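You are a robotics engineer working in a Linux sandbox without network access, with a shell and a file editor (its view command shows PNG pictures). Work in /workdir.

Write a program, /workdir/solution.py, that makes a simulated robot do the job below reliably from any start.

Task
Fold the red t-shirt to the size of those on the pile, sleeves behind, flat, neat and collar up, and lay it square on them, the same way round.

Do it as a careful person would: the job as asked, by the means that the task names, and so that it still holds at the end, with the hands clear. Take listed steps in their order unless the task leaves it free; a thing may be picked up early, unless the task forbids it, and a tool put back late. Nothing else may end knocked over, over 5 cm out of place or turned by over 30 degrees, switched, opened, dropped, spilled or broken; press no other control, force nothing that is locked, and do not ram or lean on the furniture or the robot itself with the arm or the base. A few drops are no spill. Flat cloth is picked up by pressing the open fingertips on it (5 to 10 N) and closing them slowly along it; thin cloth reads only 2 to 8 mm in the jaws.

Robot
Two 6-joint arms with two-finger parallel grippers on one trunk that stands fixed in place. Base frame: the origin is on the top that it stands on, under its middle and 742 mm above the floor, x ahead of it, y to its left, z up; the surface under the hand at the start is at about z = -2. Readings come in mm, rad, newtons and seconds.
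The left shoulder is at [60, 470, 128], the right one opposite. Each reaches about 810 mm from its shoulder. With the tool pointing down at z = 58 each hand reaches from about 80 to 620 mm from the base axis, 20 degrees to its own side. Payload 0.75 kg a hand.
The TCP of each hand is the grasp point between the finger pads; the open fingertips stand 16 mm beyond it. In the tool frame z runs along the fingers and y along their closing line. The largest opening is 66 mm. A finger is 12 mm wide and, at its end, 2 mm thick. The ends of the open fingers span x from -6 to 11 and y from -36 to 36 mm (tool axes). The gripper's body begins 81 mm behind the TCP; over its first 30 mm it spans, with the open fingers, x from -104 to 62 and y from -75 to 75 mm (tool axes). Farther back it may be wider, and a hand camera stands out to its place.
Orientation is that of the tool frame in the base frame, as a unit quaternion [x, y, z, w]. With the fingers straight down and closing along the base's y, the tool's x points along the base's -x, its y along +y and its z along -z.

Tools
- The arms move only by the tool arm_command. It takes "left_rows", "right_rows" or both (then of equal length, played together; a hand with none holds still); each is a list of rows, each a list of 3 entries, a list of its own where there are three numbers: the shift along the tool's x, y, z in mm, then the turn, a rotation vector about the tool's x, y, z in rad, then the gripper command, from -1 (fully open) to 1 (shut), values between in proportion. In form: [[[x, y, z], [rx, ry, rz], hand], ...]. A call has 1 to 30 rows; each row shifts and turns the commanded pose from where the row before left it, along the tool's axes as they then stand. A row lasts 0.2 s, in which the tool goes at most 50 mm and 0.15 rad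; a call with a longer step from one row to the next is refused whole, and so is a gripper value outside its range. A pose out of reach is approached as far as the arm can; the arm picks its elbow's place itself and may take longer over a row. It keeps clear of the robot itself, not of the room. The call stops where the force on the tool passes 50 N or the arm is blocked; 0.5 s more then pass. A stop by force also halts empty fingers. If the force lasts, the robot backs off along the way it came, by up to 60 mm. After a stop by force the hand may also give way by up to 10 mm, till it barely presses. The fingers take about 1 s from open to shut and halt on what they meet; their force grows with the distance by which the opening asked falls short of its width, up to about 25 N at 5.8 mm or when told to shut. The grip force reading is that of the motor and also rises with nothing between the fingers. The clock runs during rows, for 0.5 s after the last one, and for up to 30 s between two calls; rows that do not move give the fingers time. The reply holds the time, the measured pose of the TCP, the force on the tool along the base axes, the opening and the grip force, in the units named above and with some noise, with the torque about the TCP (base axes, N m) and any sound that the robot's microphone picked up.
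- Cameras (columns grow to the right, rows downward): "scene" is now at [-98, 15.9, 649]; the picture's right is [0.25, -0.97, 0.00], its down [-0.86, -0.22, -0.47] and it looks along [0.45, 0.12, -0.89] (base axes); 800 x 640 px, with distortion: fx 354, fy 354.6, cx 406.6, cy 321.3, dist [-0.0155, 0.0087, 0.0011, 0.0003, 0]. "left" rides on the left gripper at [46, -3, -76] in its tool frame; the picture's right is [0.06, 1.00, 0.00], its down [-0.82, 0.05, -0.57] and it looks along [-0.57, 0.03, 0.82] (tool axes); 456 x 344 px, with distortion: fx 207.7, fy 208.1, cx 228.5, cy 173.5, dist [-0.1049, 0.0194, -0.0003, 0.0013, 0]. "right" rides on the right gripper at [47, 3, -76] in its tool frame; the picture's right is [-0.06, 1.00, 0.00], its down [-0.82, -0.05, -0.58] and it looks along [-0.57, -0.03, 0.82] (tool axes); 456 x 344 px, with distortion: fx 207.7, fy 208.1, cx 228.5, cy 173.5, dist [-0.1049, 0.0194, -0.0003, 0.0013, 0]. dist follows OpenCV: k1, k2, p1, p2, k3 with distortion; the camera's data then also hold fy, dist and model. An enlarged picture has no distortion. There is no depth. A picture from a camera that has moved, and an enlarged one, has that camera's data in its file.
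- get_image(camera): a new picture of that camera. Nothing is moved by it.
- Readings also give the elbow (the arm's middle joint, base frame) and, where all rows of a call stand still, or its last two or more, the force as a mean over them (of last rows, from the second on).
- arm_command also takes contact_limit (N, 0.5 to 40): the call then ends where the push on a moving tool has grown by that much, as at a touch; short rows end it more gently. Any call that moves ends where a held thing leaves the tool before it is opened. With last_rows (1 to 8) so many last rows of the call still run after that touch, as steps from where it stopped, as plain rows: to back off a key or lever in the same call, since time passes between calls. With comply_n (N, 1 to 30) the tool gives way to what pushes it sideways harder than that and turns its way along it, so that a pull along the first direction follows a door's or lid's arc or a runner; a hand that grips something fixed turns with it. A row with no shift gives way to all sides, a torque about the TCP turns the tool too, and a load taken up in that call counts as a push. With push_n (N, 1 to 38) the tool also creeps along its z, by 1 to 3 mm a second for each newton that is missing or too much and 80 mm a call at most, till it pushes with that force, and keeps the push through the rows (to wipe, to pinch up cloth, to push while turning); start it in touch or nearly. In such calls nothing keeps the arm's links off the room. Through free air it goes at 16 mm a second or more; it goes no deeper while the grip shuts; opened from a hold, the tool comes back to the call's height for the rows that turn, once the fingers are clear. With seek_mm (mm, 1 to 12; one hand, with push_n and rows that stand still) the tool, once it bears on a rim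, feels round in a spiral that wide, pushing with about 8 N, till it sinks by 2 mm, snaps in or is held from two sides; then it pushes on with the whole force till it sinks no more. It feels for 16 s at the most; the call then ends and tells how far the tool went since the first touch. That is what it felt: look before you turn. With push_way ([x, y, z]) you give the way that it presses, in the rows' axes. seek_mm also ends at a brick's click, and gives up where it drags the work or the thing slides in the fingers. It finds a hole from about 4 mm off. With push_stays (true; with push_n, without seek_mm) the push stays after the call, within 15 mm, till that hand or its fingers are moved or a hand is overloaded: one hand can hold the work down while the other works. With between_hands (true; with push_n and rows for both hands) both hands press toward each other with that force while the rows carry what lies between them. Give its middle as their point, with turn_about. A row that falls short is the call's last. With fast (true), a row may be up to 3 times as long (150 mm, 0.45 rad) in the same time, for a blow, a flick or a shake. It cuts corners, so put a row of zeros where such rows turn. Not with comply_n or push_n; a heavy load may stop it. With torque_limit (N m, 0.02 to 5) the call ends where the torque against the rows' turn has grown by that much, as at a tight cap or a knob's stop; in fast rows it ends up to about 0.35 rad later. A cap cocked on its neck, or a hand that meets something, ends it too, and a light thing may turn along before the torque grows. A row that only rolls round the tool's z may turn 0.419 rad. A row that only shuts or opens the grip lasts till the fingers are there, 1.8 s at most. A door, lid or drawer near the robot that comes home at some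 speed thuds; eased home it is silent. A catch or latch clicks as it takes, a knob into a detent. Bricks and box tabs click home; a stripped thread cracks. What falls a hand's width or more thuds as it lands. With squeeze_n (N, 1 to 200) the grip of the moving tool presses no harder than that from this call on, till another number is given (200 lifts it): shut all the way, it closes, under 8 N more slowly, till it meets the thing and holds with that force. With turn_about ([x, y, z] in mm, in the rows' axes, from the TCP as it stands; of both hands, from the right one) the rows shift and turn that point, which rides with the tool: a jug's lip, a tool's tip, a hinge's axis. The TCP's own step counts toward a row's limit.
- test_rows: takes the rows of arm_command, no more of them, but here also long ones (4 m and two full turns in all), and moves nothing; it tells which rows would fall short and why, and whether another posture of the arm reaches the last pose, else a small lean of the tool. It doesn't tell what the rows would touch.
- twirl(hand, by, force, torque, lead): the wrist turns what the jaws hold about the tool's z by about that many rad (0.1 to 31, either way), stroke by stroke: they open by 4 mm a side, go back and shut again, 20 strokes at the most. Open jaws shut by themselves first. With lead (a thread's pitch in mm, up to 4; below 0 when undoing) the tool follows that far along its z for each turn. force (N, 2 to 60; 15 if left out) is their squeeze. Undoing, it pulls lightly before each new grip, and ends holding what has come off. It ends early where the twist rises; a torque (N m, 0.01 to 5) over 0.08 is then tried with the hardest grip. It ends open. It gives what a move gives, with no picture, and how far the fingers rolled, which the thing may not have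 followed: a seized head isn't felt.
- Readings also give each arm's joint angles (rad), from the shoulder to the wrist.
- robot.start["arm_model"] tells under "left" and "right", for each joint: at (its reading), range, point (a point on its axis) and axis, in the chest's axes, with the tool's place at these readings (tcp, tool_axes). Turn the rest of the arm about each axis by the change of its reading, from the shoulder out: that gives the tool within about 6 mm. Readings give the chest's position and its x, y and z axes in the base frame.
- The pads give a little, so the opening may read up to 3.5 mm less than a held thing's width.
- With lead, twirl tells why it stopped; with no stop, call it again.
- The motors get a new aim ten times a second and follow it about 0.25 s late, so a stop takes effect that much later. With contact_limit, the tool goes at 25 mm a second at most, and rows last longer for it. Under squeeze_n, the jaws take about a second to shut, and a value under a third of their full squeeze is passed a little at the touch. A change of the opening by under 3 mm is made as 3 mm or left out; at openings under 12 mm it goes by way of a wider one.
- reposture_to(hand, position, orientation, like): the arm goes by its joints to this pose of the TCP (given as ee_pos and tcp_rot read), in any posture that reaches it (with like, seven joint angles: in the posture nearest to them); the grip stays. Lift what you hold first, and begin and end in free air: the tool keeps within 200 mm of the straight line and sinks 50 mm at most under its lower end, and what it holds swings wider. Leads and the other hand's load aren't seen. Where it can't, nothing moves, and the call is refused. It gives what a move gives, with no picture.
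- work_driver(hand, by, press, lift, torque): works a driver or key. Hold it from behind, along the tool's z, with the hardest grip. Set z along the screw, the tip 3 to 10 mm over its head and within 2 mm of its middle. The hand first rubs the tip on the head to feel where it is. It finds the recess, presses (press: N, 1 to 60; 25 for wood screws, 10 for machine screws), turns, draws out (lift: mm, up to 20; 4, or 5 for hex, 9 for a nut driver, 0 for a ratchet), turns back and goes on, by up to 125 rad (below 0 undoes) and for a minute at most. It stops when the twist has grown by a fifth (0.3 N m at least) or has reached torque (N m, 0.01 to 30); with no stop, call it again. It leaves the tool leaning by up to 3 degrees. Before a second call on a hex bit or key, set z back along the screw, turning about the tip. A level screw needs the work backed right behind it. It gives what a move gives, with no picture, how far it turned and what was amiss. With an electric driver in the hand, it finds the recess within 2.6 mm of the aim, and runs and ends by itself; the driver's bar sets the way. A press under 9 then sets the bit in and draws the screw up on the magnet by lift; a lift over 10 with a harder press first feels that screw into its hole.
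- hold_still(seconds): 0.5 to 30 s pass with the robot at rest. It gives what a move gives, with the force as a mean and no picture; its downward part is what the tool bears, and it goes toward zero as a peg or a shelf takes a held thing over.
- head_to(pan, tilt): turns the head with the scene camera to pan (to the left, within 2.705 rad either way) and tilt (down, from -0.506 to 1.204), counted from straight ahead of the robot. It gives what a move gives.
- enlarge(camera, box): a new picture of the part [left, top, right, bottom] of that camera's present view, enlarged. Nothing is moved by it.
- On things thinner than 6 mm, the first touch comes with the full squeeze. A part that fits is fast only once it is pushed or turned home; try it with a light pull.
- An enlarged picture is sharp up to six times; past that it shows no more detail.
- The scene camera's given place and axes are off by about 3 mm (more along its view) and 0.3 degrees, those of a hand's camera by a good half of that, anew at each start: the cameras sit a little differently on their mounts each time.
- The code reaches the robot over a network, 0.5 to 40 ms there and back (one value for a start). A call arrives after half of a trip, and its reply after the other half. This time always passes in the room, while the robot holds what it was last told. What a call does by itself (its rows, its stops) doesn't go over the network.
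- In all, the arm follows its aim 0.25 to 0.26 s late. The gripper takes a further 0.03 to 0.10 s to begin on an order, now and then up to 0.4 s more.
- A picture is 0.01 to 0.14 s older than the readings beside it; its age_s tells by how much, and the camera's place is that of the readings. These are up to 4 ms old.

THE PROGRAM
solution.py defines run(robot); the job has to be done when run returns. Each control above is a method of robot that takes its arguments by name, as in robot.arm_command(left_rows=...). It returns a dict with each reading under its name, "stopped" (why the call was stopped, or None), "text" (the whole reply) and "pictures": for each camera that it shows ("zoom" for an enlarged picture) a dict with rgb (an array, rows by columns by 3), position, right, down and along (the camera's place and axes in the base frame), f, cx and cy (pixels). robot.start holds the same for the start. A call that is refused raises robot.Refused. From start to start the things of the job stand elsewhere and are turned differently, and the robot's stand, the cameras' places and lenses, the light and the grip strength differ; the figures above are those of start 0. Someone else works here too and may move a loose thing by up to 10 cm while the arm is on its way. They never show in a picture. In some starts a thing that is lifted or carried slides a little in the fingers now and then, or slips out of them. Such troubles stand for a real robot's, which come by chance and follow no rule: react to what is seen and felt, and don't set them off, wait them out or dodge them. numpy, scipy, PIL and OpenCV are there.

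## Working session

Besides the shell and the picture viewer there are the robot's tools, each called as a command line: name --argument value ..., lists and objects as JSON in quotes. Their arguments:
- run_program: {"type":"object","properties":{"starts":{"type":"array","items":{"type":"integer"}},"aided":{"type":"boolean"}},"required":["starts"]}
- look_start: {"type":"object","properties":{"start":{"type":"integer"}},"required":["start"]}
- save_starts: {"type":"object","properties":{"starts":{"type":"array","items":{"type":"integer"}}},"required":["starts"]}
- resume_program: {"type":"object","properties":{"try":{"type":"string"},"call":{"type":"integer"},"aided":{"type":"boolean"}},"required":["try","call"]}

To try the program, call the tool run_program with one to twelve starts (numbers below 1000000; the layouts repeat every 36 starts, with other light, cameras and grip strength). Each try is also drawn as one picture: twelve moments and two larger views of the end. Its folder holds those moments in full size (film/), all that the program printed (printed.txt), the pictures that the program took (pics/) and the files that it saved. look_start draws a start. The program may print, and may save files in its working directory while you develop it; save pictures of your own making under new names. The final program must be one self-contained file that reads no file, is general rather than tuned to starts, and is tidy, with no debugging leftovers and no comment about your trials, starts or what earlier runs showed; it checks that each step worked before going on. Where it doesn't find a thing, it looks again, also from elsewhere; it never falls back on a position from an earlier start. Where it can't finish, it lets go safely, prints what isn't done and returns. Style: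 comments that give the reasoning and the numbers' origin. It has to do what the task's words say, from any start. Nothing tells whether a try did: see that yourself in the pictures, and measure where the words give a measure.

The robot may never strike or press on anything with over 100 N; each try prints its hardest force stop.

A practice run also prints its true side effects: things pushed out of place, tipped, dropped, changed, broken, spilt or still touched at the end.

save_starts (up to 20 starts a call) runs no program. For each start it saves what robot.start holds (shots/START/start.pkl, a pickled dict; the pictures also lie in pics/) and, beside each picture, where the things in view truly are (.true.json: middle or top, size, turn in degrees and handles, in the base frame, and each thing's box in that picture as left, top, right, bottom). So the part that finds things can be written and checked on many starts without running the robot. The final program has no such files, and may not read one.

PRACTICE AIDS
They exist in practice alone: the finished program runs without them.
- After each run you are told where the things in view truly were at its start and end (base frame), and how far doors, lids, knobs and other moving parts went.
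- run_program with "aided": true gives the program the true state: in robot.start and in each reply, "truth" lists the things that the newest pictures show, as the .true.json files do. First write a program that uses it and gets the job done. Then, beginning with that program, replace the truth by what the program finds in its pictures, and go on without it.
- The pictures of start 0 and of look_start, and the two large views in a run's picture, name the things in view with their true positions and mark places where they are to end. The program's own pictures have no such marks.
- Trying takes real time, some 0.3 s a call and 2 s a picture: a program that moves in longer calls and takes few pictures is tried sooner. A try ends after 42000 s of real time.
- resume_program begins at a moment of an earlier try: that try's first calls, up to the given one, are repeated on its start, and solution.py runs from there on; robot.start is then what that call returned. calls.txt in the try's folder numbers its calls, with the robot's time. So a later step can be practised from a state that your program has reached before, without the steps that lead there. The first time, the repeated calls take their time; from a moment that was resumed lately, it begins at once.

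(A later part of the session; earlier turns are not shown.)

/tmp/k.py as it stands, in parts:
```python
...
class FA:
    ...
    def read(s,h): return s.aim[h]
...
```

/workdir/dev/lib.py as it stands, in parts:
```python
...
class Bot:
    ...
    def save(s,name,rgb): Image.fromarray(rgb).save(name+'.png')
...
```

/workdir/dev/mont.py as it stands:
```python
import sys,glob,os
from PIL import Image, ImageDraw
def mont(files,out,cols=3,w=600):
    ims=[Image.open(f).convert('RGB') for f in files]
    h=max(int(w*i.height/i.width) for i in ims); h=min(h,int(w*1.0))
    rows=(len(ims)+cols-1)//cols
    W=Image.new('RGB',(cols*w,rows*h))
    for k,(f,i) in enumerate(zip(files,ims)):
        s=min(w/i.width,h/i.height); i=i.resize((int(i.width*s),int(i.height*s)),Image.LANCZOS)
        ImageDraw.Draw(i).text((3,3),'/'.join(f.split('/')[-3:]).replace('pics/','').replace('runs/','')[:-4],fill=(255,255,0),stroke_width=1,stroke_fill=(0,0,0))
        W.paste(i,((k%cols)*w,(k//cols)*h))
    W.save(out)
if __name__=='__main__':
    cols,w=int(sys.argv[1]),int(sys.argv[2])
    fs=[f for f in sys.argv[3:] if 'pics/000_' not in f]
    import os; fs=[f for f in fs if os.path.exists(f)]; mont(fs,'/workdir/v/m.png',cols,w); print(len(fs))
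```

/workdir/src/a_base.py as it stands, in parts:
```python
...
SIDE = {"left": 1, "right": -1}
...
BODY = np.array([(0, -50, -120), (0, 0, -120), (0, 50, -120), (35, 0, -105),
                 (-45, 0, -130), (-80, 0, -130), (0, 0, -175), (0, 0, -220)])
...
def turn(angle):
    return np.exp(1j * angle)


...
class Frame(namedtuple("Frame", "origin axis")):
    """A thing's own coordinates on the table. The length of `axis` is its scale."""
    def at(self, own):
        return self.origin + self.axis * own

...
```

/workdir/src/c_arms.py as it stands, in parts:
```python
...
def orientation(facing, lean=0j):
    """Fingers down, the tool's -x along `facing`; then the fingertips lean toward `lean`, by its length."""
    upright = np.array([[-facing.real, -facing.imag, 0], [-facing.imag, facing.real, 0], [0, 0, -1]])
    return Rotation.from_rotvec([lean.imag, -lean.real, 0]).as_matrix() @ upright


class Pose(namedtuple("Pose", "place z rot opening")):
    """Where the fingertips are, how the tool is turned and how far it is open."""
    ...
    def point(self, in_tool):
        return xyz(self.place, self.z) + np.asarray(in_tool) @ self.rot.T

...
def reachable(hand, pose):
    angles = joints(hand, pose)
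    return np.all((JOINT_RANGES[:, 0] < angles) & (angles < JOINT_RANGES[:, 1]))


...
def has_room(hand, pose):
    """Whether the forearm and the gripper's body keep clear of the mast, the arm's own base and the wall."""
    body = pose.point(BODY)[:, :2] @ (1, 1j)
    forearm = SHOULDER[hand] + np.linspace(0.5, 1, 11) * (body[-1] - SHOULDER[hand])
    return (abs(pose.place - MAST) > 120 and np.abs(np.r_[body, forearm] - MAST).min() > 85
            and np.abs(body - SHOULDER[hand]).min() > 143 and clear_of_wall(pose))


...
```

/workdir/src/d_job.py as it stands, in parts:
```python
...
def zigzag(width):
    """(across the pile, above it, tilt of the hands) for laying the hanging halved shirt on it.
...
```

```bash
cd /workdir && for d in $(ls -d runs/037_start* | sort -V); do echo "== $d"; grep -E "^(HALF|HANG|PACK)" $d/log.txt | cut -c1-230 | head -8; done; ls runs/037_start0 | head -70 | tr '\n' ' '
```

```text
== runs/037_start0
HALF (-19,8) 2 (48,5) ['(203,149)0', '(209,-165)2', '(121,-173)-1', '(76,169)-1', '(204,-5)7'] collar (217,5) hem-sh 21
HANG 3 ['(-101,92)393 o2.7', '(-96,-89)386 o1.9'] ['(-59,-99)349', '(-87,-87)144', '(-150,19)67', '(-26,23)279', '(-132,-94)301']
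PACK  t07 (23,-4) -1 229x176 col 12 L5 W21 E102 B80 J1 S70 C48 V45 | mean 15 top 50 (103,34)40 (126,-16)34 (18,25)38 (8,7)65 (106,7)58 green (-1,5)
PACK  t08 (7,2) 1 230x164 col -0 L3 W71 E49 B0 J3 S59 C0 V38 | mean 14 top 47 (93,44)40 (114,5)40 (-29,55)38 (-10,-22)58 (89,5)56 green (1,3)
PACK rel t09 (5,3) 4 226x174 col 0 L20 W30 E57 B0 J21 S42 C0 V53 | mean 13 top 37 (95,43)40 (114,5)40 (-27,52)38 (-9,-24)58 (93,3)55 green (1,2)
PACK free t10 (4,1) 5 224x175 col 0 L29 W27 E64 B0 J28 S37 C0 V46 | mean 10 top 29 (95,43)39 (114,5)39 (-28,52)37 (-6,-26)52 (94,2)53 green (1,2)
PACK free t13 (4,1) 5 226x176 col -2 L23 W24 E62 B0 J30 S38 C8 V41 | mean 10 top 29 (96,44)40 (115,8)40 (-26,51)37 (-5,-26)52 (95,4)54 None
== runs/037_start3
HALF (-10,8) 3 (50,6) ['(206,159)-2', '(205,-162)1', '(98,-166)-2', '(100,154)-1', '(198,-14)2'] collar (217,-0) hem-sh 27
HANG 3 ['(-99,88)393 o3.3', '(-99,-83)380 o3.0'] ['(-62,-99)373', '(-92,-43)119', '(-144,79)70', '(-57,-10)318', '(-139,-76)269']
PACK  t09 (23,3) -6 211x181 col 6 L23 W27 E145 B80 J64 S74 C24 V46 | mean 14 top 52 (109,69)34 (93,24)38 (-32,29)36 (50,-24)45 (107,-5)48 green (-6,-3)
PACK  t10 (-3,-3) 0 221x189 col 4 L12 W11 E20 B0 J71 S83 C16 V57 | mean 11 top 42 (88,69)37 (71,16)38 (-64,28)34 (26,-32)45 (79,-12)48 green (-5,-4)
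PACK  t11 (-14,-2) 1 257x181 col -32 L147 W20 E135 B0 J102 S96 C128 V73 | mean 9 top 43 (92,67)38 (67,23)38 (-115,20)27 (30,-30)44 (73,-28)47 green (-4,-4)
== runs/037_start4
HALF (-18,8) 0 (59,-2) ['(204,150)-6', '(197,-171)-3', '(87,-193)-7', '(115,131)-3', '(216,-15)-6'] collar (228,-4) hem-sh -1
HANG 10 ['(-99,94)392 o3.6', '(-101,-88)383 o2.4'] ['(-90,-74)334', '(-116,-51)134', '(-141,48)67', '(-59,-19)276', '(-132,-90)290']
PACK  t08 (-1,1) 1 215x181 col 6 L26 W17 E21 B0 J127 S42 C24 V53 | mean 14 top 45 (79,37)42 (68,2)37 (-34,48)32 (34,6)51 (106,1)37 green (3,-5)
PACK  t09 (-5,4) 4 216x181 col -12 L23 W19 E55 B0 J151 S40 C48 V56 | mean 13 top 42 (78,35)39 (61,5)36 (-48,49)32 (30,-14)52 (105,4)36 green (3,-5)
PACK  t10 (-3,3) 1 220x188 col 10 L9 W11 E23 B0 J123 S40 C40 V50 | mean 12 top 41 (86,33)38 (62,-1)36 (-43,45)32 (33,-30)50 (108,1)36 green (3,-5)
PACK  t11 (0,-0) 1 222x184 col 6 L1 W7 E9 B0 J150 S45 C24 V46 | mean 12 top 41 (88,26)38 (60,2)35 (-39,49)32 (35,-39)46 (110,-8)37 green (4,-6)
== runs/037_start5
HALF (-26,6) -2 (56,3) ['(195,147)-1', '(196,-159)3', '(89,-199)-3', '(116,138)2', '(211,-4)3'] collar (227,3) hem-sh 7
HANG 17 ['(-98,103)391 o3.4', '(-99,-98)381 o2.0'] ['(-66,108)194', '(-119,48)92', '(-155,63)65', '(-60,-13)277', '(-126,-79)281']
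PACK  t09 (-23,-3) 2 285x177 col 6 L249 W29 E225 B0 J37 S69 C24 V48 | mean 12 top 40 (-118,-1)33 (-60,53)40 (-47,50)36 (29,-30)52 (102,-11)50 green (-2,2)
HALF (-26,4) -4 (61,-0) ['(200,142)-1', '(174,-167)2', '(108,-197)-2', '(111,158)-2', '(220,6)-1'] collar (232,8) hem-sh None
== runs/037_start9
HALF (-14,1) -0 (58,-1) ['(196,150)1', '(193,-154)-4', '(108,-164)-3', '(114,168)-5', '(214,-8)-3'] collar (215,-15) hem-sh 17
HANG 3 ['(-101,80)394 o3.8', '(-95,-81)381 o2.9'] ['(-80,-74)343', '(-94,-36)137', '(-141,42)70', '(-62,3)318', '(-130,-87)295']
PACK  t09 (10,3) -4 214x168 col 16 L23 W74 E82 B40 J35 S36 C64 V45 | mean 15 top 45 (75,47)37 (69,24)35 (-1,55)36 (7,5)59 (111,12)44 green (6,-1)
PACK  t10 (-4,-2) 1 224x182 col 8 L12 W18 E31 B0 J43 S53 C32 V51 | mean 14 top 46 (62,54)36 (51,11)36 (-27,28)35 (1,35)53 (101,24)40 green (6,-2)
PACK rel t11 (-6,3) 3 225x191 col -4 L18 W17 E55 B0 J33 S52 C16 V70 | mean 13 top 45 (63,51)36 (51,10)36 (-28,26)35 (1,34)53 (99,22)38 green (7,-3)
PACK free t12 (-7,3) 4 221x193 col -6 L2 W28 E53 B0 J49 S29 C24 V50 | mean 9 top 34 (64,49)35 (50,10)36 (-28,26)34 (-1,33)46 (101,18)38 green (7,-3)
PACK free t16 (-7,3) 4 219x198 col -2 L6 W46 E62 B0 J41 S30 C8 V41 | mean 9 top 35 (63,45)36 (47,7)36 (-33,23)34 (-6,30)47 (99,14)38 None
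== runs/037_start12
HALF (-5,7) -2 (39,6) ['(219,153)-4', '(215,-159)-4', '(93,-186)-4', '(103,163)-4', '(198,-17)1'] collar (210,-2) hem-sh 44
HALF (-20,8) 0 (51,-2) ['(212,158)-4', '(213,-159)-4', '(86,-202)-4', '(107,172)-4', '(206,-20)2'] collar (220,-16) hem-sh 22
HANG 3 ['(-99,83)394 o3.4', '(-100,-75)383 o3.4'] ['(-85,-98)353', '(-99,-63)142', '(-158,46)75', '(-47,-26)292', '(-139,-87)290']
PACK  t16 (25,0) -11 205x186 col 34 L103 W38 E233 B120 J123 S54 C136 V39 | mean 17 top 60 (113,63)46 (118,-20)37 (11,12)35 (43,27)46 (117,8)53 green (1,-3)
PACK  t17 (6,-8) 4 216x179 col 18 L60 W11 E83 B40 J38 S80 C72 V33 | mean 16 top 62 (87,72)45 (93,-2)37 (-45,10)34 (25,26)53 (96,14)55 green (0,-2)
PACK  t18 (1,-1) 2 219x172 col 10 L47 W19 E42 B0 J40 S73 C40 V40 | mean 16 top 60 (86,69)42 (83,13)37 (-54,24)34 (21,14)51 (93,16)54 green (0,-3)
PACK rel t19 (2,2) 7 217x184 col -2 L57 W27 E88 B40 J59 S33 C8 V40 | mean 15 top 44 (87,61)36 (83,12)36 (-53,22)35 (22,11)51 (94,11)45 green (1,-4)
PACK free t20 (-1,1) 8 213x190 col -18 L72 W52 E100 B0 J62 S26 C72 V37 | mean 10 top 37 (86,60)36 (82,11)36 (-53,22)33 (22,6)48 (97,5)45 green (1,-4)
== runs/037_start19
HALF (-10,5) 3 (51,1) ['(204,140)5', '(195,-147)0', '(100,-166)-2', '(97,183)-3', '(198,-21)4'] collar (218,-11) hem-sh 25
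HANG 10 ['(-100,91)392 o3.5', '(-94,-88)381 o2.0'] ['(-82,-78)326', '(-56,-27)155', '(-157,69)68', '(-57,20)295', '(-126,-75)273']
PACK  t09 (26,-9) 5 225x195 col 16 L27 W31 E150 B80 J38 S48 C64 V43 | mean 19 top 51 (94,37)47 (98,14)38 (-20,14)36 (35,8)59 (104,-5)45 green (-3,-1)
PACK  t10 (-7,-0) -0 237x183 col 4 L66 W14 E63 B0 J72 S46 C16 V51 | mean 16 top 53 (65,30)41 (61,33)38 (-68,50)31 (13,-14)58 (87,-12)50 green (-2,-2)
PACK rel t11 (-10,0) 1 232x187 col -20 L47 W1 E71 B0 J69 S51 C80 V59 | mean 16 top 52 (65,28)40 (62,32)37 (-69,49)32 (14,-14)58 (89,-12)50 green (-2,-2)
PACK free t12 (-12,2) 1 233x189 col -28 L52 W8 E82 B0 J66 S45 C112 V37 | mean 10 top 47 (69,27)39 (62,32)37 (-69,48)30 (10,-18)49 (90,-16)45 green (-2,-2)
== runs/037_start23
HALF (-2,-6) 1 (54,-2) ['(206,138)5', '(179,-161)5', '(113,-159)1', '(84,177)-2', '(207,3)4'] collar (219,-6) hem-sh 23
HANG 17 ['(-98,96)393 o3.4', '(-97,-95)385 o2.2'] ['(-85,-110)357', '(-91,-36)128', '(-143,67)64', '(-54,10)274', '(-125,-77)268']
PACK  t09 (-2,-9) -2 225x178 col -18 L48 W30 E66 B0 J96 S71 C72 V44 | mean 11 top 46 (115,64)55 (81,19)39 (-54,59)31 (24,-21)54 (98,-21)49 green (5,5)
PACK  t10 (-5,-7) 0 235x193 col -4 L76 W32 E60 B0 J64 S78 C16 V43 | mean 8 top 47 (115,77)52 (73,19)39 (-84,28)31 (21,-30)47 (99,-8)47 green (6,5)
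PACK  t11 (-2,-2) 4 242x185 col -8 L105 W4 E86 B0 J113 S66 C32 V44 | mean 9 top 46 (119,82)51 (73,32)39 (-86,42)28 (27,-23)47 (101,-5)48 green (6,4)
PACK  t12 (-2,1) 2 251x185 col -14 L138 W5 E92 B0 J100 S62 C56 V52 | mean 8 top 47 (124,78)54 (77,24)39 (-83,47)28 (31,-20)47 (99,-12)48 green (6,4)
== runs/037_start25
HALF (-25,3) -0 (55,5) ['(202,151)-1', '(182,-142)-8', '(130,-161)-5', '(98,169)-9', '(202,-11)-4'] collar (216,-5) hem-sh 12
HANG 10 ['(-101,86)394 o2.1', '(-98,-83)381 o3.6'] ['(-84,-96)404', '(-84,-37)120', '(-167,64)64', '(-50,-20)341', '(-139,-77)270']
PACK  t07 (7,4) 1 208x175 col -14 L82 W5 E77 B40 J49 S56 C56 V42 | mean 14 top 51 (95,100)38 (88,39)31 (-4,44)30 (50,-9)44 (101,0)42 green (8,-0)
PACK  t08 (1,3) 1 211x176 col -18 L69 W4 E45 B0 J83 S39 C72 V52 | mean 13 top 51 (89,100)31 (73,35)30 (-25,45)29 (55,-16)49 (98,-5)40 green (9,-2)
PACK  t09 (-1,7) 0 213x171 col -12 L62 W22 E38 B0 J31 S34 C48 V51 | mean 14 top 52 (87,103)30 (80,34)31 (-21,53)30 (55,-14)52 (99,-0)38 green (8,-1)
PACK rel t10 (4,6) 1 224x174 col -18 L17 W8 E37 B0 J43 S52 C72 V51 | mean 14 top 51 (95,94)26 (80,32)31 (-20,49)30 (56,-16)52 (99,-3)38 green (8,-3)
PACK free t11 (-4,6) 2 219x179 col -22 L38 W13 E46 B0 J22 S41 C88 V57 | mean 10 top 37 (96,91)25 (79,31)31 (-21,49)29 (56,-18)51 (101,-5)36 green (8,-3)
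PACK free t14 (-4,6) 2 218x182 col -10 L43 W21 E50 B0 J37 S44 C40 V46 | mean 11 top 36 (96,88)25 (79,29)31 (-20,46)29 (54,-21)51 (100,-9)36 green (7,-4)
== runs/037_start26
HALF (-23,-2) 1 (67,4) ['(188,160)-7', '(195,-151)-7', '(111,-158)-5', '(126,172)-8', '(230,-8)-6'] collar (238,-2) hem-sh None
HALF (-23,0) 2 (60,-5) ['(202,153)-7', '(194,-150)3', '(110,-166)-6', '(99,183)-8', '(215,-6)-4'] collar (227,-5) hem-sh -1
HANG 17 ['(-98,91)393 o3.7', '(-102,-80)384 o2.8'] ['(-104,-73)337', '(-119,-35)145', '(-157,45)80', '(-53,-12)274', '(-150,-83)304']
PACK  t15 (5,-2) -2 215x179 col 30 L18 W9 E42 B0 J123 S22 C120 V43 | mean 17 top 62 (72,38)33 (64,-1)33 (-10,13)32 (23,-34)49 (104,17)56 green (11,-4)
PACK  t16 (-4,-1) -2 221x179 col 22 L7 W11 E29 B0 J118 S33 C88 V53 | mean 16 top 64 (69,40)34 (39,13)33 (-40,11)32 (27,-37)57 (100,23)54 green (11,-4)
PACK  t17 (-3,0) 0 219x177 col 22 L2 W19 E14 B0 J134 S28 C88 V42 | mean 15 top 63 (72,41)33 (40,18)33 (-38,11)32 (30,-41)52 (101,25)52 green (11,-4)
PACK  t18 (-0,2) 2 213x168 col 18 L27 W52 E42 B0 J117 S15 C72 V32 | mean 17 top 64 (77,41)33 (49,22)33 (-26,7)32 (32,-39)58 (102,32)49 green (11,-5)
== runs/037_start29
HALF (-28,1) -2 (54,6) ['(206,149)-4', '(198,-166)-4', '(126,-155)4', '(118,157)-4', '(212,-1)0'] collar (223,6) hem-sh 10
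HANG 17 ['(-97,93)393 o3.4', '(-102,-88)386 o3.4'] ['(-62,-89)390', '(-104,-41)140', '(-149,35)85', '(-58,-11)341', '(-142,-83)311']
PACK  t09 (6,-0) 0 212x187 col 20 L19 W5 E38 B0 J45 S49 C80 V38 | mean 13 top 56 (98,68)33 (76,6)36 (-11,18)35 (21,-39)44 (101,23)59 green (4,1)
PACK  t10 (1,3) 3 215x179 col -28 L8 W34 E47 B0 J17 S49 C112 V62 | mean 13 top 61 (97,66)35 (69,8)36 (-23,20)35 (9,-44)51 (93,31)64 green (4,0)
PACK  t11 (-4,4) -0 215x184 col 36 L9 W12 E23 B0 J34 S46 C144 V49 | mean 12 top 60 (99,66)34 (60,2)36 (-22,13)35 (14,-33)50 (92,41)53 green (4,-0)
PACK  t12 (-3,-2) 1 213x190 col 36 L17 W13 E24 B0 J30 S47 C144 V50 | mean 11 top 58 (104,63)33 (60,2)36 (-21,4)35 (12,-41)50 (94,45)52 green (4,-0)
== runs/037_start31
HALF (-3,1) 1 (48,5) ['(199,160)-4', '(191,-158)5', '(111,-176)-4', '(79,175)-4', '(192,6)1'] collar (213,5) hem-sh 21
HANG 10 ['(-99,90)393 o3.8', '(-98,-86)382 o2.6'] ['(-68,-97)354', '(-95,-43)119', '(-152,67)52', '(-52,47)286', '(-131,-67)275']
PACK  t10 (7,-8) 1 221x184 col -24 L2 W5 E40 B0 J96 S34 C96 V51 | mean 13 top 47 (110,58)35 (95,7)37 (-33,73)35 (-1,-7)45 (97,-22)46 green (1,4)
PACK  t11 (-13,3) 4 255x181 col 14 L133 W9 E145 B0 J111 S47 C56 V46 | mean 11 top 49 (104,61)36 (82,12)36 (-100,71)30 (-6,-11)46 (81,-30)53 green (1,3)
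HALF (-5,1) -0 (48,3) ['(204,156)-1', '(198,-153)2', '(121,-155)7', '(111,161)-4', '(199,11)2'] collar (217,11) hem-sh 23
HANG 10 ['(-100,92)393 o3.2', '(-98,-89)382 o2.3'] ['(-79,-103)367', '(-92,-29)119', '(-132,80)61', '(-51,26)264', '(-126,-66)276']
PACK  t19 (-1,-2) -4 219x178 col -20 L12 W20 E47 B0 J81 S35 C80 V54 | mean 13 top 47 (114,72)41 (74,23)36 (-52,65)35 (4,-34)47 (93,-17)47 green (1,3)
PACK  t20 (-15,-1) 4 239x180 col 20 L66 W10 E115 B0 J82 S51 C80 V54 | mean 12 top 47 (112,83)42 (63,27)36 (-90,53)33 (3,-33)47 (89,-11)47 green (1,3)
calls.txt film film.png h01.png h02.png h03.png h04.png h05.png h06.png h07.png h08.png h09.png h10.png h11.png h12.png h13.png h14.png h15.png h16.png h17.png h18.png h19.png h20.png log.txt p07.pkl p07.png p08.pkl p08.png p09.pkl p09.png p10.pkl p10.png p13.pkl p13.png pics printed.txt solution.py t01.pkl t01.png t02.pkl t02.png t03.pkl t03.png t04.pkl t04.png t05.pkl t05.png t06.pkl t06.png t07.pkl t07.png t08.pkl t08.png t09.pkl t09.png t10.pkl t10.png t11.pkl t11.png t12.pkl t12.png t13.pkl t13.png 
```

```bash
cd /workdir && F=""; for d in $(ls -d runs/037_start* | sort -V); do F="$F $(ls $d/p??.png | head -1)"; done; python3 dev/mont.py 4 390 $F
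```

```text
12
```

View /workdir/v/m.png

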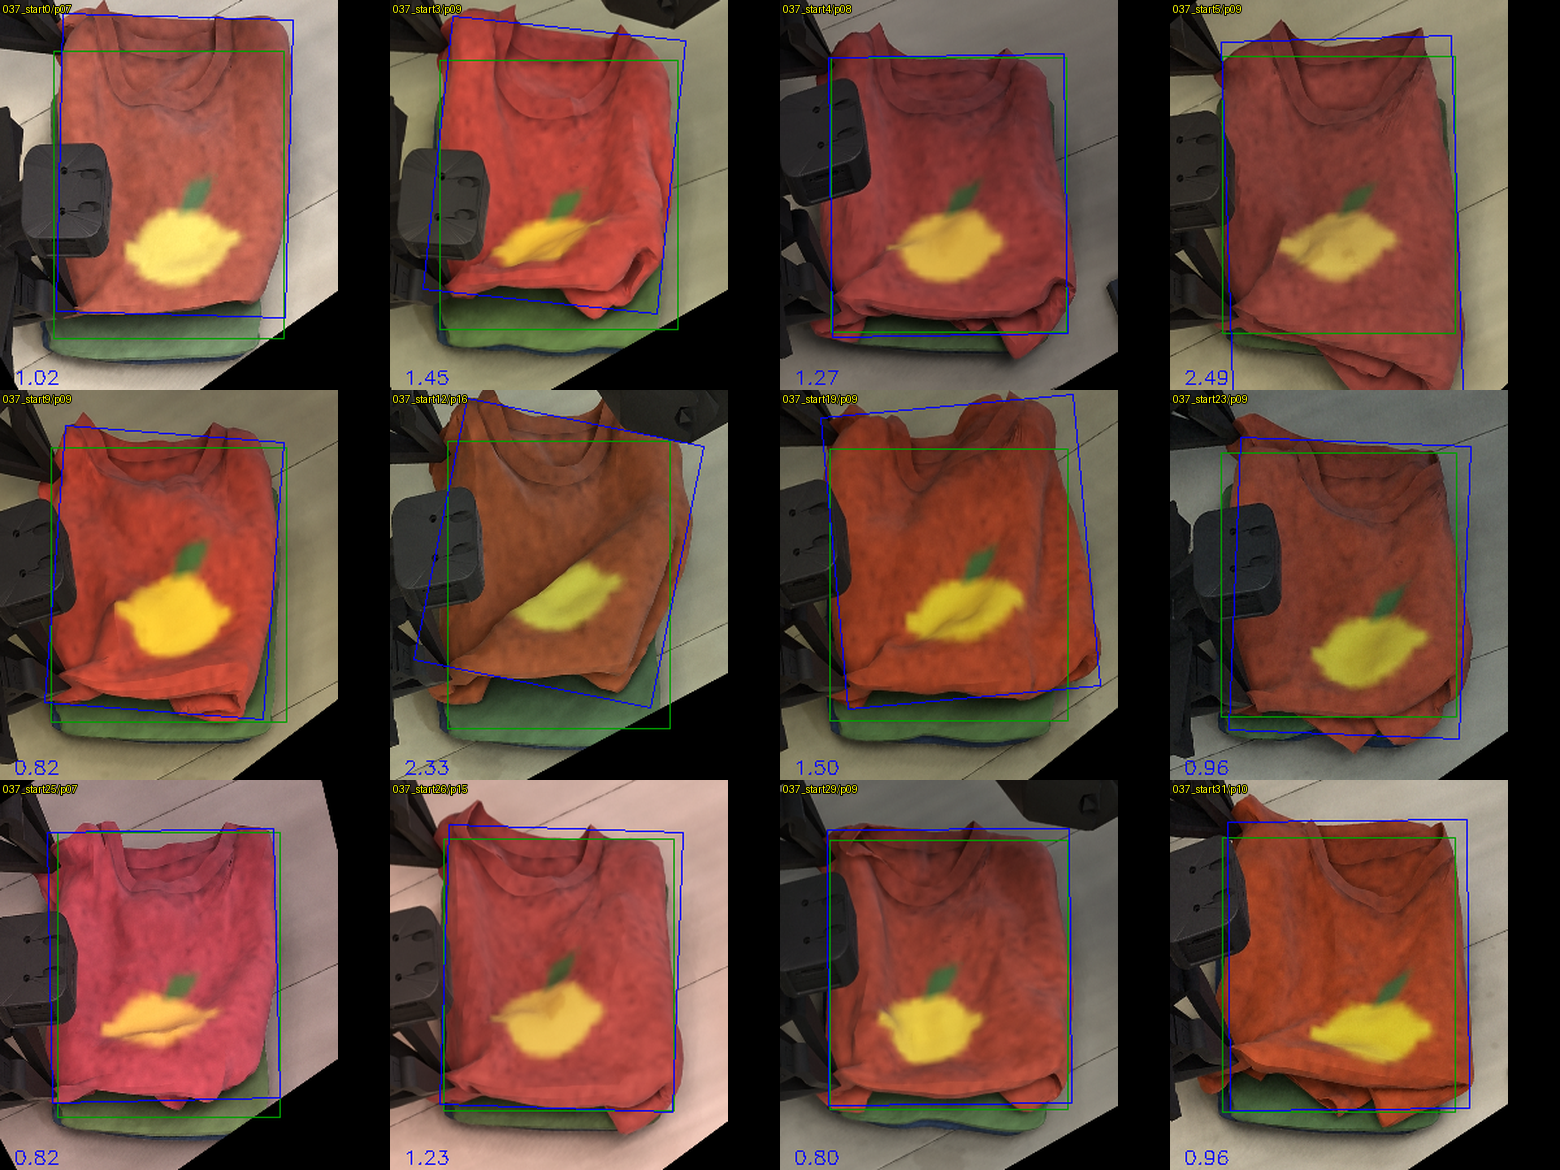

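```bash
cd /workdir && cat dev/pic.py; grep -n -B12 -A8 "^HANG" runs/037_start3/log.txt | cut -c1-200 | head -60; ls runs/037_start3/pics | wc -l; ls runs/037_start3/film
```

```text
"""pic.py RUNDIR CALL... : file names of the pictures taken by these calls"""
import sys,glob
d=sys.argv[1]; calls=[int(l.split()[0]) for l in open(d+'/calls.txt') if 'get_image' in l or 'enlarge' in l]
fs=sorted((f for f in glob.glob(d+'/pics/*.png') if '/000_' not in f),key=lambda f:int(f.split('/')[-1].split('_')[0]))
print(*[fs[calls.index(int(c))] for c in sys.argv[2:]])
121-  sight left h20 (-11,-9) floor -4
122-  sight right h21 (-1,11) floor -4
123-#123 [1440 159.1] _/pinch n1 | l [282 269  26] F[ 1 -1  3] o34.4 | r [438 164  11] F[ -6 -10   1] o65.9  
124-#124 [1461 160.3] pinch/touch_down n9 | l [280 271  15] F[ 2 -1 -4] o34.4 | r [438 165  10] F[-6 -9  0] o65.9 stopped in row 4 (right hand): touch 
125-#125 [1494 162.3] pinch/touch_down n8 | l [282 268  -1] F[ 1 -1  4] o34.4 stopped in row 7 (left hand): touch 
126-#126 [1508 163.0] _/pinch n1 | l [282 268  -1] F[ 1  1 10] o34.4 | r [438 164   7] F[5 7 8] o65.9  
127-  sight left h22 (-9,-4) floor -3
128-  sight right h23 (-2,9) floor -4
129-#129 [1536 164.7] pinch/correct n5 | l [277 272  -1] F[-2  1 15] o34.8  
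130-  sight left h24 (-9,-1) floor -3
131-#131 [1591 167.3] pinch/shut n8 | l [281 269  -1] F[-3  2 13] o3.7 | r [424 172   8] F[-6 -7  6] o2.6  
132-#132 [1651 170.5] lift_halved/go n13 | l [224 188 393] F[-2  4 -6] o3.3 | r [367  92 380] F[ 0  2 -1] o3.0  
133:HANG 3 ['(-99,88)393 o3.3', '(-99,-83)380 o3.0'] ['(-62,-99)373', '(-92,-43)119', '(-144,79)70', '(-57,-10)318', '(-139,-76)269']
134-PILE (277,-229) -21 207x182
135-#136 [1701 173.2] cross_pile/go n10 | l [238 -95 393] F[-1  8 -6] o3.3 | r [ 403 -146  396] F[4 6 5] o2.6  
136-#137 [1765 175.9] cross_pile/go n11 | l [ 181 -301  168] F[-2  8  2] o3.3 | r [ 340 -353  179] F[-1  1  1] o2.6  
137-#138 [1815 177.4] cross_pile/go n4 | l [ 197 -236   81] F[-1  6  0] o3.3 | r [ 359 -290   86] F[-5 -3 -1] o2.6  
138-#139 [1848 178.5] cross_pile/go n3 | l [ 218 -162   64] F[  4 -10   0] o3.3 | r [ 382 -215   67] F[-6 -4 -1] o2.6  
139-#140 [1876 179.4] cross_pile/go n2 | l [ 228 -128   57] F[ 4 -9 -3] o3.3 | r [ 394 -180   55] F[-7 -6  1] o2.6  
140-LOOK t09 call 142 area 33 {'centre': [278, -226, 51], 'top_z': 89, 'own_corners': [[403, -203, 34], [372, -240, 38], [257, -191, 36], [315, -269, 45]], 'lies_open': 0.25, 'neck': [375, -272, 48]}
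141-PACK  t09 (23,3) -6 211x181 col 6 L23 W27 E145 B80 J64 S74 C24 V46 | mean 14 top 52 (109,69)34 (93,24)38 (-32,29)36 (50,-24)45 (107,-5)48 green (-6,-3)
212
00_0s.png
01_27s.png
02_60s.png
03_88s.png
04_114s.png
05_144s.png
06_185s.png
07_220s.png
08_225s.png
09_246s.png
10_273s.png
11_288s.png
```

```bash
cd /workdir && cat > dev/hang.py <<'E'
"""hang.py RUN : crops of the scene picture at the first HANG line of each start"""
import sys,glob,re,subprocess
from PIL import Image, ImageDraw
ims=[]
for d in sorted(glob.glob(f'runs/{sys.argv[1]}_start*'),key=lambda d:int(d.split('start')[1])):
    L=open(d+'/log.txt').read().split('\n'); i=next((i for i,l in enumerate(L) if l.startswith('HANG')),None)
    if i is None: continue
    c=int(re.match(r'#(\d+)',L[i-1])[1])+1
    f=subprocess.check_output(['python3','dev/pic.py',d,str(c)]).decode().strip()
    im=Image.open(f).convert('RGB').crop((60,0,560,440)).resize((390,343)); ImageDraw.Draw(im).text((2,2),d,fill='yellow'); ims.append(im)
W=Image.new('RGB',(390*4,343*((len(ims)+3)//4)))
for k,im in enumerate(ims): W.paste(im,(390*(k%4),343*(k//4)))
W.save('v/m.png')
E
python3 dev/hang.py 037
```

```text
(no output)
```

View /workdir/v/m.png

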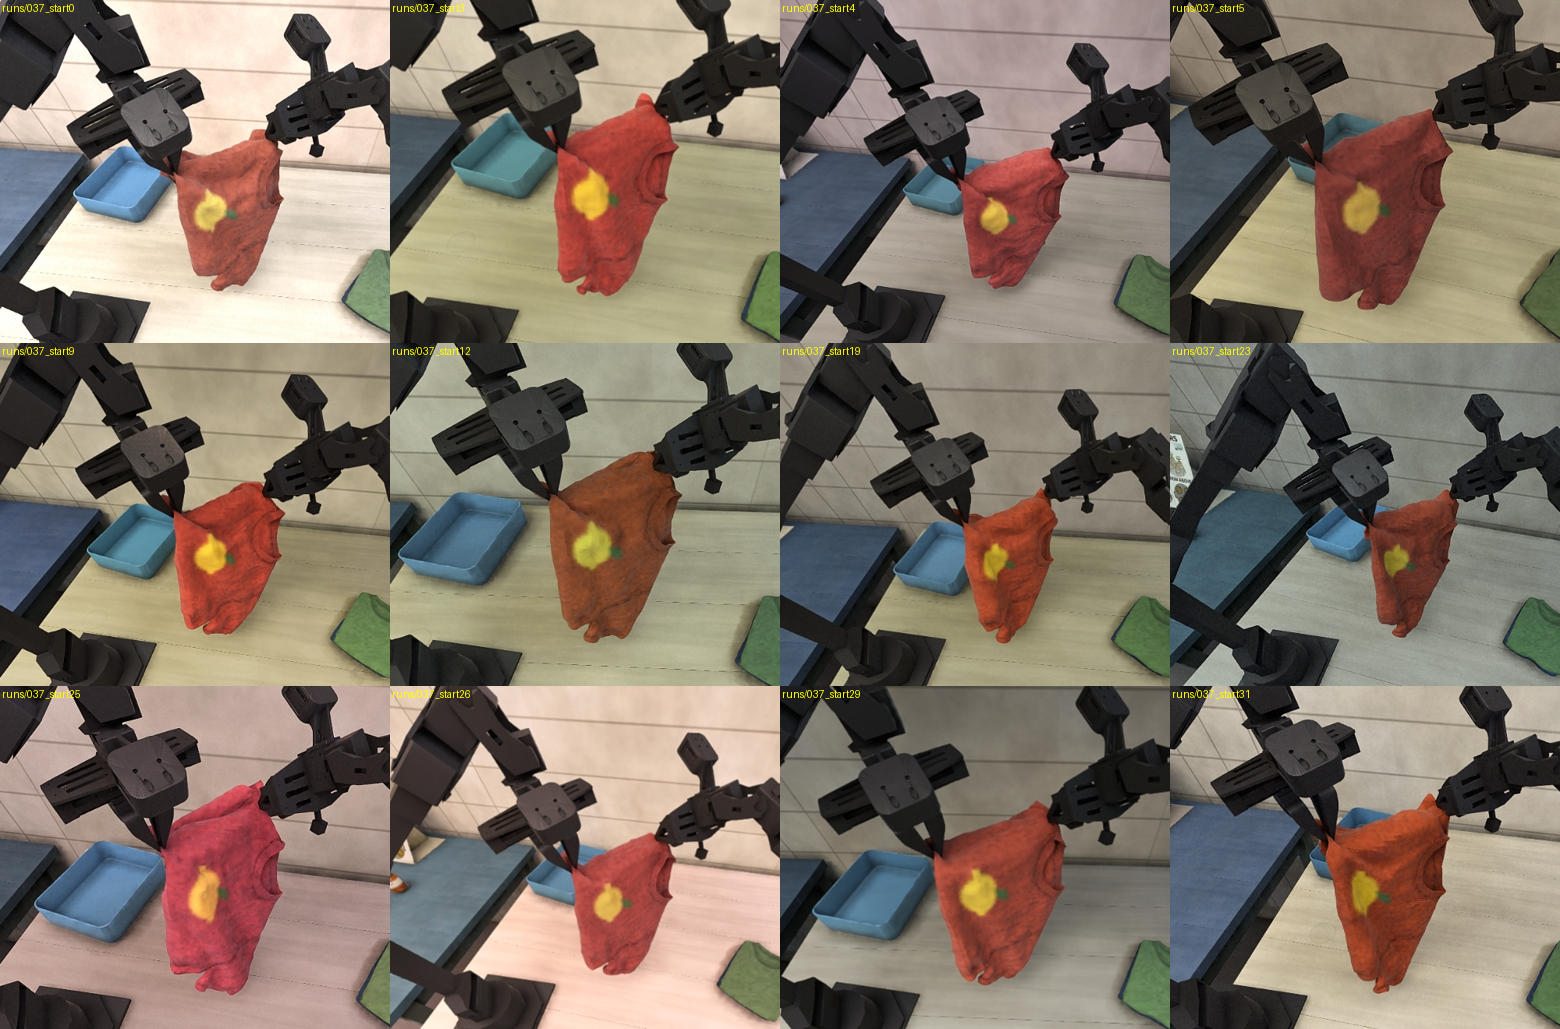

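```bash
cd /workdir && cat dev/t_push.py; ls dev shots | head -80 | tr '\n' ' '
```

```text
import pickle,glob,numpy as np,sys,time
exec(''.join(open(f).read() for f in sorted(glob.glob('/workdir/src/[a-y]_*.py'))).replace("            return poses\n    return None\n\n\n# ---","            return poses+[1+(i!=k)]\n    return None\n\n\n# ---"))
L=pickle.load(open('/workdir/dev/lay.pkl','rb'))
def d(p): return 'NONE' if p is None else f'{p[-1]} ({p[0].place.real:4.0f},{p[0].place.imag:4.0f})->({p[-3].place.real:4.0f},{p[-3].place.imag:4.0f}) f{np.degrees(np.angle(p[0].facing)):4.0f}>{np.degrees(np.angle(p[-2].facing)):4.0f} l{p[0].lean:.2f}'
for n,o,a,l,w,t,h in sorted(L,key=lambda r:np.angle(r[2])):
    b=Box(Frame(o,a),l,w); ob=cKDTree(xy(np.r_[Outline(h,5).filled(),ROBOT_FEET])); feet=cKDTree(xy(ROBOT_FEET)); t0=time.time()
    p=plan_slide(b,BERTH,12,ob); q=plan_slide(b._replace(frame=BERTH),b.frame,15,feet)
    print(f'{n:2d} ({o.real:.0f},{o.imag:.0f}) {np.degrees(np.angle(a)):3.0f}', d(p), '' if p else d(plan_slide(b,BERTH,12,feet)), '| back', d(q), f'{time.time()-t0:.1f}s')
dev: __pycache__ ed.py hang.py hv.py last.sh late.py lay.pkl lg.sh lib.py mk.sh mock.py mockall.sh mont.py pic.py place.py stat_pinch.py sum.sh t_col.py t_half.py t_heap.py t_hem.py t_lay.py t_map.py t_pack.py t_pile.py t_place.py t_plan.py t_prof.py t_push.py t_state.py t_wall.py  shots: 0 1 10 11 12 13 14 15 16 17 18 19 2 20 21 22 23 24 25 26 27 28 29 3 30 31 32 33 34 35 4 5 6 7 8 9 
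```

```bash
cd /workdir && python3 dev/t_push.py | cut -c1-130
```

```text
 5 (449,-407) -41 2 ( 520,-311)->( 457,-370) f-131>-125 l0.35  | back 1 ( 166,-142)->( 394,-325) f -29> -41 l0.55 0.6s
20 (325,-407) -38 NONE 2 ( 265,-513)->( 355,-375) f  52>  59 l0.45 | back 2 ( 157,-156)->( 300,-245) f -29> -29 l0.55 1.5s
24 (380,-370) -34 1 ( 475,-472)->( 337,-313) f 146> 151 l0.55  | back 1 ( 173,-133)->( 329,-274) f -29> -34 l0.55 0.0s
27 (363,-324) -32 1 ( 471,-414)->( 351,-297) f 148> 157 l0.55  | back 1 ( 163,-144)->( 299,-241) f -29> -32 l0.55 0.0s
31 (337,-535) -28 NONE 2 ( 293,-646)->( 381,-416) f  62>  61 l0.55 | back 2 ( 161,-153)->( 328,-266) f -29> -28 l0.55 1.1s
19 (224,-261) -28 2 (  89,-222)->( 231,-265) f -28> -29 l0.55  | back 1 ( 354,-137)->( 290,-217) f  61>  62 l0.55 0.1s
 2 (179,-222) -28 1 (  43,-186)->( 170,-223) f -28> -29 l0.55  | back 1 ( 409,-269)->( 284,-227) f 151> 152 l0.55 0.0s
26 (310,-332) -27 2 ( 269,-443)->( 311,-334) f  63>  63 l0.35  | back 2 ( 325,-124)->( 282,-212) f  61>  61 l0.55 0.0s
34 (205,-271) -25 2 (  70,-241)->( 224,-272) f -25> -29 l0.55  | back 1 ( 365,-144)->( 287,-218) f  61>  65 l0.55 0.1s
18 (97,-234) -22 1 ( -44,-218)->( 167,-238) f -22> -23 l0.55  | back 1 ( 413,-263)->( 207,-222) f 151> 158 l0.55 0.0s
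11 (198,-254) -20 2 (  62,-235)->( 202,-243) f -20> -29 l0.55  | back 2 ( 397,-285)->( 305,-228) f 151> 158 l0.55 0.1s
 1 (169,-260) -19 2 (  37,-227)->( 192,-259) f -19> -24 l0.55  | back 2 ( 397,-290)->( 307,-244) f 151> 151 l0.55 0.1s
23 (151,-262) -18 2 (  13,-251)->( 215,-259) f -18> -23 l0.55  | back 2 ( 323,-122)->( 271,-192) f  61>  70 l0.55 0.2s
21 (244,-209) -17 1 ( 118,-152)->( 205,-160) f -17> -29 l0.55  | back 1 ( 400,-287)->( 338,-228) f 151> 163 l0.55 0.0s
25 (273,-291) -17 1 ( 264,-412)->( 264,-321) f  73>  67 l0.35  | back 1 ( 295,-106)->( 247,-193) f  61>  73 l0.55 0.0s
13 (338,-337) -14 2 ( 317,-454)->( 325,-338) f  76>  69 l0.55  | back 1 ( 173,-132)->( 269,-258) f -29> -20 l0.55 0.0s
14 (231,-187) -14 1 ( 108,-121)->( 217,-144) f -14> -29 l0.55  | back 1 ( 398,-287)->( 316,-213) f 151> 166 l0.55 0.0s
15 (213,-264) -10 2 (  75,-252)->( 188,-255) f -10> -15 l0.55  | back 1 ( 359,-139)->( 278,-197) f  61>  74 l0.55 0.1s
17 (337,-430)  -9 1 ( 362,-556)->( 298,-320) f  81>  67 l0.55  | back 2 ( 159,-156)->( 279,-251) f -29> -19 l0.55 0.0s
 4 (324,-267)  -7 1 ( 455,-321)->( 334,-318) f 173> 151 l0.55  | back 1 ( 157,-161)->( 233,-242) f -29> -13 l0.55 0.0s
 3 (235,-243)  -6 1 ( 100,-225)->( 196,-200) f  -6> -23 l0.55  | back 1 ( 337,-129)->( 264,-182) f  61>  78 l0.55 0.0s
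28 (376,-344)   1 2 ( 380,-462)->( 349,-341) f  91>  76 l0.55  | back 1 ( 172,-135)->( 293,-289) f -29>  -5 l0.55 0.0s
33 (430,-429)   8 NONE 2 ( 467,-546)->( 379,-330) f  98>  80 l0.55 | back 2 ( 155,-161)->( 339,-289) f -29> -10 l0.55 1.1s
30 (289,-338)  11 NONE 2 ( 276,-464)->( 241,-306) f 101>  71 l0.45 | back 2 ( 142,-187)->( 204,-238) f -29> -19 l0.55 0.8s
 0 (298,-173)  12 1 ( 326, -46)->( 365,-199) f -78>-119 l0.55  | back 1 ( 254,-353)->( 347,-244) f  61>  96 l0.45 0.0s
32 (271,-294)  17 2 ( 259,-421)->( 214,-226) f 107>  61 l0.35  | back 2 ( 230,-340)->( 268,-255) f  61>  61 l0.35 0.1s
10 (361,-228)  19 2 ( 356,-104)->( 434,-225) f -71>-107 l0.55  | back 1 ( 137,-197)->( 291,-308) f -29>  19 l0.55 0.1s
12 (370,-255)  20 2 ( 375,-380)->( 335,-304) f 110>  98 l0.55  | back 1 ( 141,-190)->( 291,-315) f -29>  20 l0.45 0.0s
 8 (308,-373)  21 1 ( 343,-488)->( 231,-294) f 111>  61 l0.35  | back 1 ( 286,-100)->( 230,-320) f  61> 111 l0.55 0.0s
29 (163,-231)  23 1 (  24,-250)->( 210,-152) f  23> -29 l0.55  | back 1 ( 412,-263)->( 242,-168) f 151>-163 l0.55 0.0s
22 (259,-238)  24 2 ( 122,-260)->( 256,-195) f  24>  -2 l0.45  | back 2 ( 148,-182)->( 233,-247) f -29> -16 l0.55 0.0s
 9 (382,-198)  25 2 ( 374, -72)->( 464,-249) f -65>-119 l0.55  | back 2 ( 251,-351)->( 304,-277) f  61>  75 l0.45 0.2s
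 6 (185,-230)  26 1 (  46,-256)->( 216,-142) f  26> -29 l0.55  | back 1 ( 413,-263)->( 246,-142) f 151>-154 l0.55 0.0s
35 (314,-363)  35 1 ( 361,-476)->( 220,-275) f 125>  61 l0.35  | back 1 ( 285,-100)->( 218,-318) f  61> 125 l0.55 0.0s
 7 (300,-287)  41 2 ( 343,-407)->( 207,-265) f 131>  79 l0.45  | back 2 ( 227,-339)->( 302,-256) f  61>  79 l0.35 0.0s
16 (274,-215)  42 2 ( 338,-317)->( 247,-241) f 132> 114 l0.55  | back 2 ( 403,-279)->( 310,-203) f 151> 169 l0.55 0.0s
```

```bash
cd /workdir && cat > dev/t_lean.py <<'E'
import glob,numpy as np
exec(''.join(open(f).read() for f in sorted(glob.glob('/workdir/src/[a-y]_*.py'))))
def R(ax,a): return Rotation.from_rotvec([ax.real*a,ax.imag*a,0]).as_matrix()
def tip(d,a): return R(-1j*d,a)   # fingertips go toward d
def rot(hand,u,lam,tilt,l0):
    v=1j*u; f=-v if hand=='left' else v; inn=u*SIDE[hand]
    return tip(-v,tilt)@tip(inn,lam)@orientation(f,l0*f)
for B in (Frame(275-230j,turn(-.5)),Frame(300-200j,turn(-.5)),Frame(290-200j,turn(-.8)),Frame(270-190j,turn(-1.0)),Frame(280-170j,turn(-1.2))):
  print(B.origin,round(np.angle(B.axis),1))
  for hand,l0,tilts in (('left',0,(0,.35,.7)),('right',.75,(0,.35,.7))):
   for tilt in tilts:
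    out=[]
    for ac,h,t in zigzag(182)+[(7,255,0)]:
        p=B.at(complex(-SIDE[hand]*88+5,ac)); ok=[l for l in np.arange(0,1.5,.1) if reachable(hand,P:=Pose(p,32+h,rot(hand,B.axis,l,tilt,l0),0)) and has_room(hand,P) and P.point(BODY)[:,2].min()>45]
        out.append(f'{ok[0]:.1f}-{ok[-1]:.1f}' if ok else '   -   ')
    print('  ',hand,tilt,*out)
E
python3 dev/t_lean.py
```

```text
(275-230j) -0.5
   left 0 1.2-1.3    -       -    0.5-0.9 0.3-1.0    -   
   left 0.35 1.0-1.4    -    0.7-0.8 0.1-1.0 0.0-1.2    -   
   left 0.7 0.6-1.4    -    0.2-0.9 0.0-1.1 0.0-1.2 0.6-1.0
   right 0 0.0-1.4 0.0-1.4 0.0-1.4 0.0-1.2 0.0-1.1 0.0-1.4
   right 0.35 1.1-1.4 0.0-1.4 0.0-1.4 0.0-1.4 0.0-1.4 0.0-1.4
   right 0.7    -    0.0-1.4 0.0-1.4 0.0-1.4 0.0-1.4 0.0-1.4
(300-200j) -0.5
   left 0 1.1-1.4    -       -    0.4-1.1 0.2-1.2    -   
   left 0.35 0.9-1.4    -    0.4-0.9 0.0-1.3 0.0-1.2 0.8-1.1
   left 0.7 0.5-1.4 0.6-0.8 0.1-1.0 0.0-1.4 0.0-1.2 0.4-1.2
   right 0 0.0-1.4 0.0-1.4 0.0-1.4 0.0-1.2 0.0-1.1 0.0-1.4
   right 0.35 1.4-1.4 0.0-1.4 0.0-1.4 0.0-1.4 0.0-1.4 0.0-1.4
   right 0.7    -    0.0-1.4 0.0-1.4 0.0-1.4 0.0-1.4 0.0-1.4
(290-200j) -0.8
   left 0 1.0-1.4    -    0.5-1.1 0.3-1.3 0.2-1.2 0.8-1.4
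   left 0.35 0.9-1.4 0.7-0.9 0.3-1.3 0.1-1.3 0.0-1.2 0.7-1.4
   left 0.7 0.7-1.4 0.4-1.0 0.1-1.4 0.0-1.4 0.0-1.2 0.4-1.4
   right 0 0.0-1.4 0.3-1.4 0.0-1.4 0.0-1.2 0.0-1.1 0.0-1.4
   right 0.35 0.8-1.4 0.0-1.4 0.0-1.4 0.0-1.4 0.0-1.4 0.0-1.4
   right 0.7 1.4-1.4 0.0-1.4 0.0-1.4 0.0-1.4 0.0-1.4 0.0-1.4
(270-190j) -1.0
   left 0 0.9-1.4 0.6-0.6 0.3-1.4 0.2-1.3 0.1-1.2 0.7-1.4
   left 0.35 0.9-1.4 0.4-1.0 0.2-1.4 0.1-1.3 0.1-1.2 0.6-1.4
   left 0.7 0.8-1.4 0.3-1.2 0.1-1.4 0.1-1.4 0.1-1.2 0.5-1.4
   right 0 0.0-1.4    -    0.0-1.4 0.0-1.2 0.0-1.1 0.0-1.4
   right 0.35 0.2-1.4 0.0-1.2 0.0-1.4 0.0-1.4 0.0-1.4 0.0-1.4
   right 0.7 1.0-1.4 0.0-1.4 0.0-1.4 0.0-1.4 0.0-1.4 0.0-1.4
(280-170j) -1.2
   left 0 1.0-1.4 0.4-0.9 0.2-1.4 0.2-1.3 0.1-1.2 0.6-1.4
   left 0.35 1.0-1.4 0.3-1.1 0.2-1.4 0.2-1.3 0.2-1.2 0.6-1.4
   left 0.7 1.0-1.4 0.2-1.3 0.1-1.4 0.2-1.4 0.2-1.2 0.5-1.4
   right 0 0.0-1.4    -    0.0-0.3 0.0-1.2 0.0-1.1 0.0-1.4
   right 0.35 0.1-1.4 0.0-0.2 0.0-1.4 0.0-1.4 0.0-1.4 0.0-1.4
   right 0.7 0.9-1.4 0.0-1.1 0.0-1.4 0.0-1.4 0.0-1.4 0.0-1.4
```

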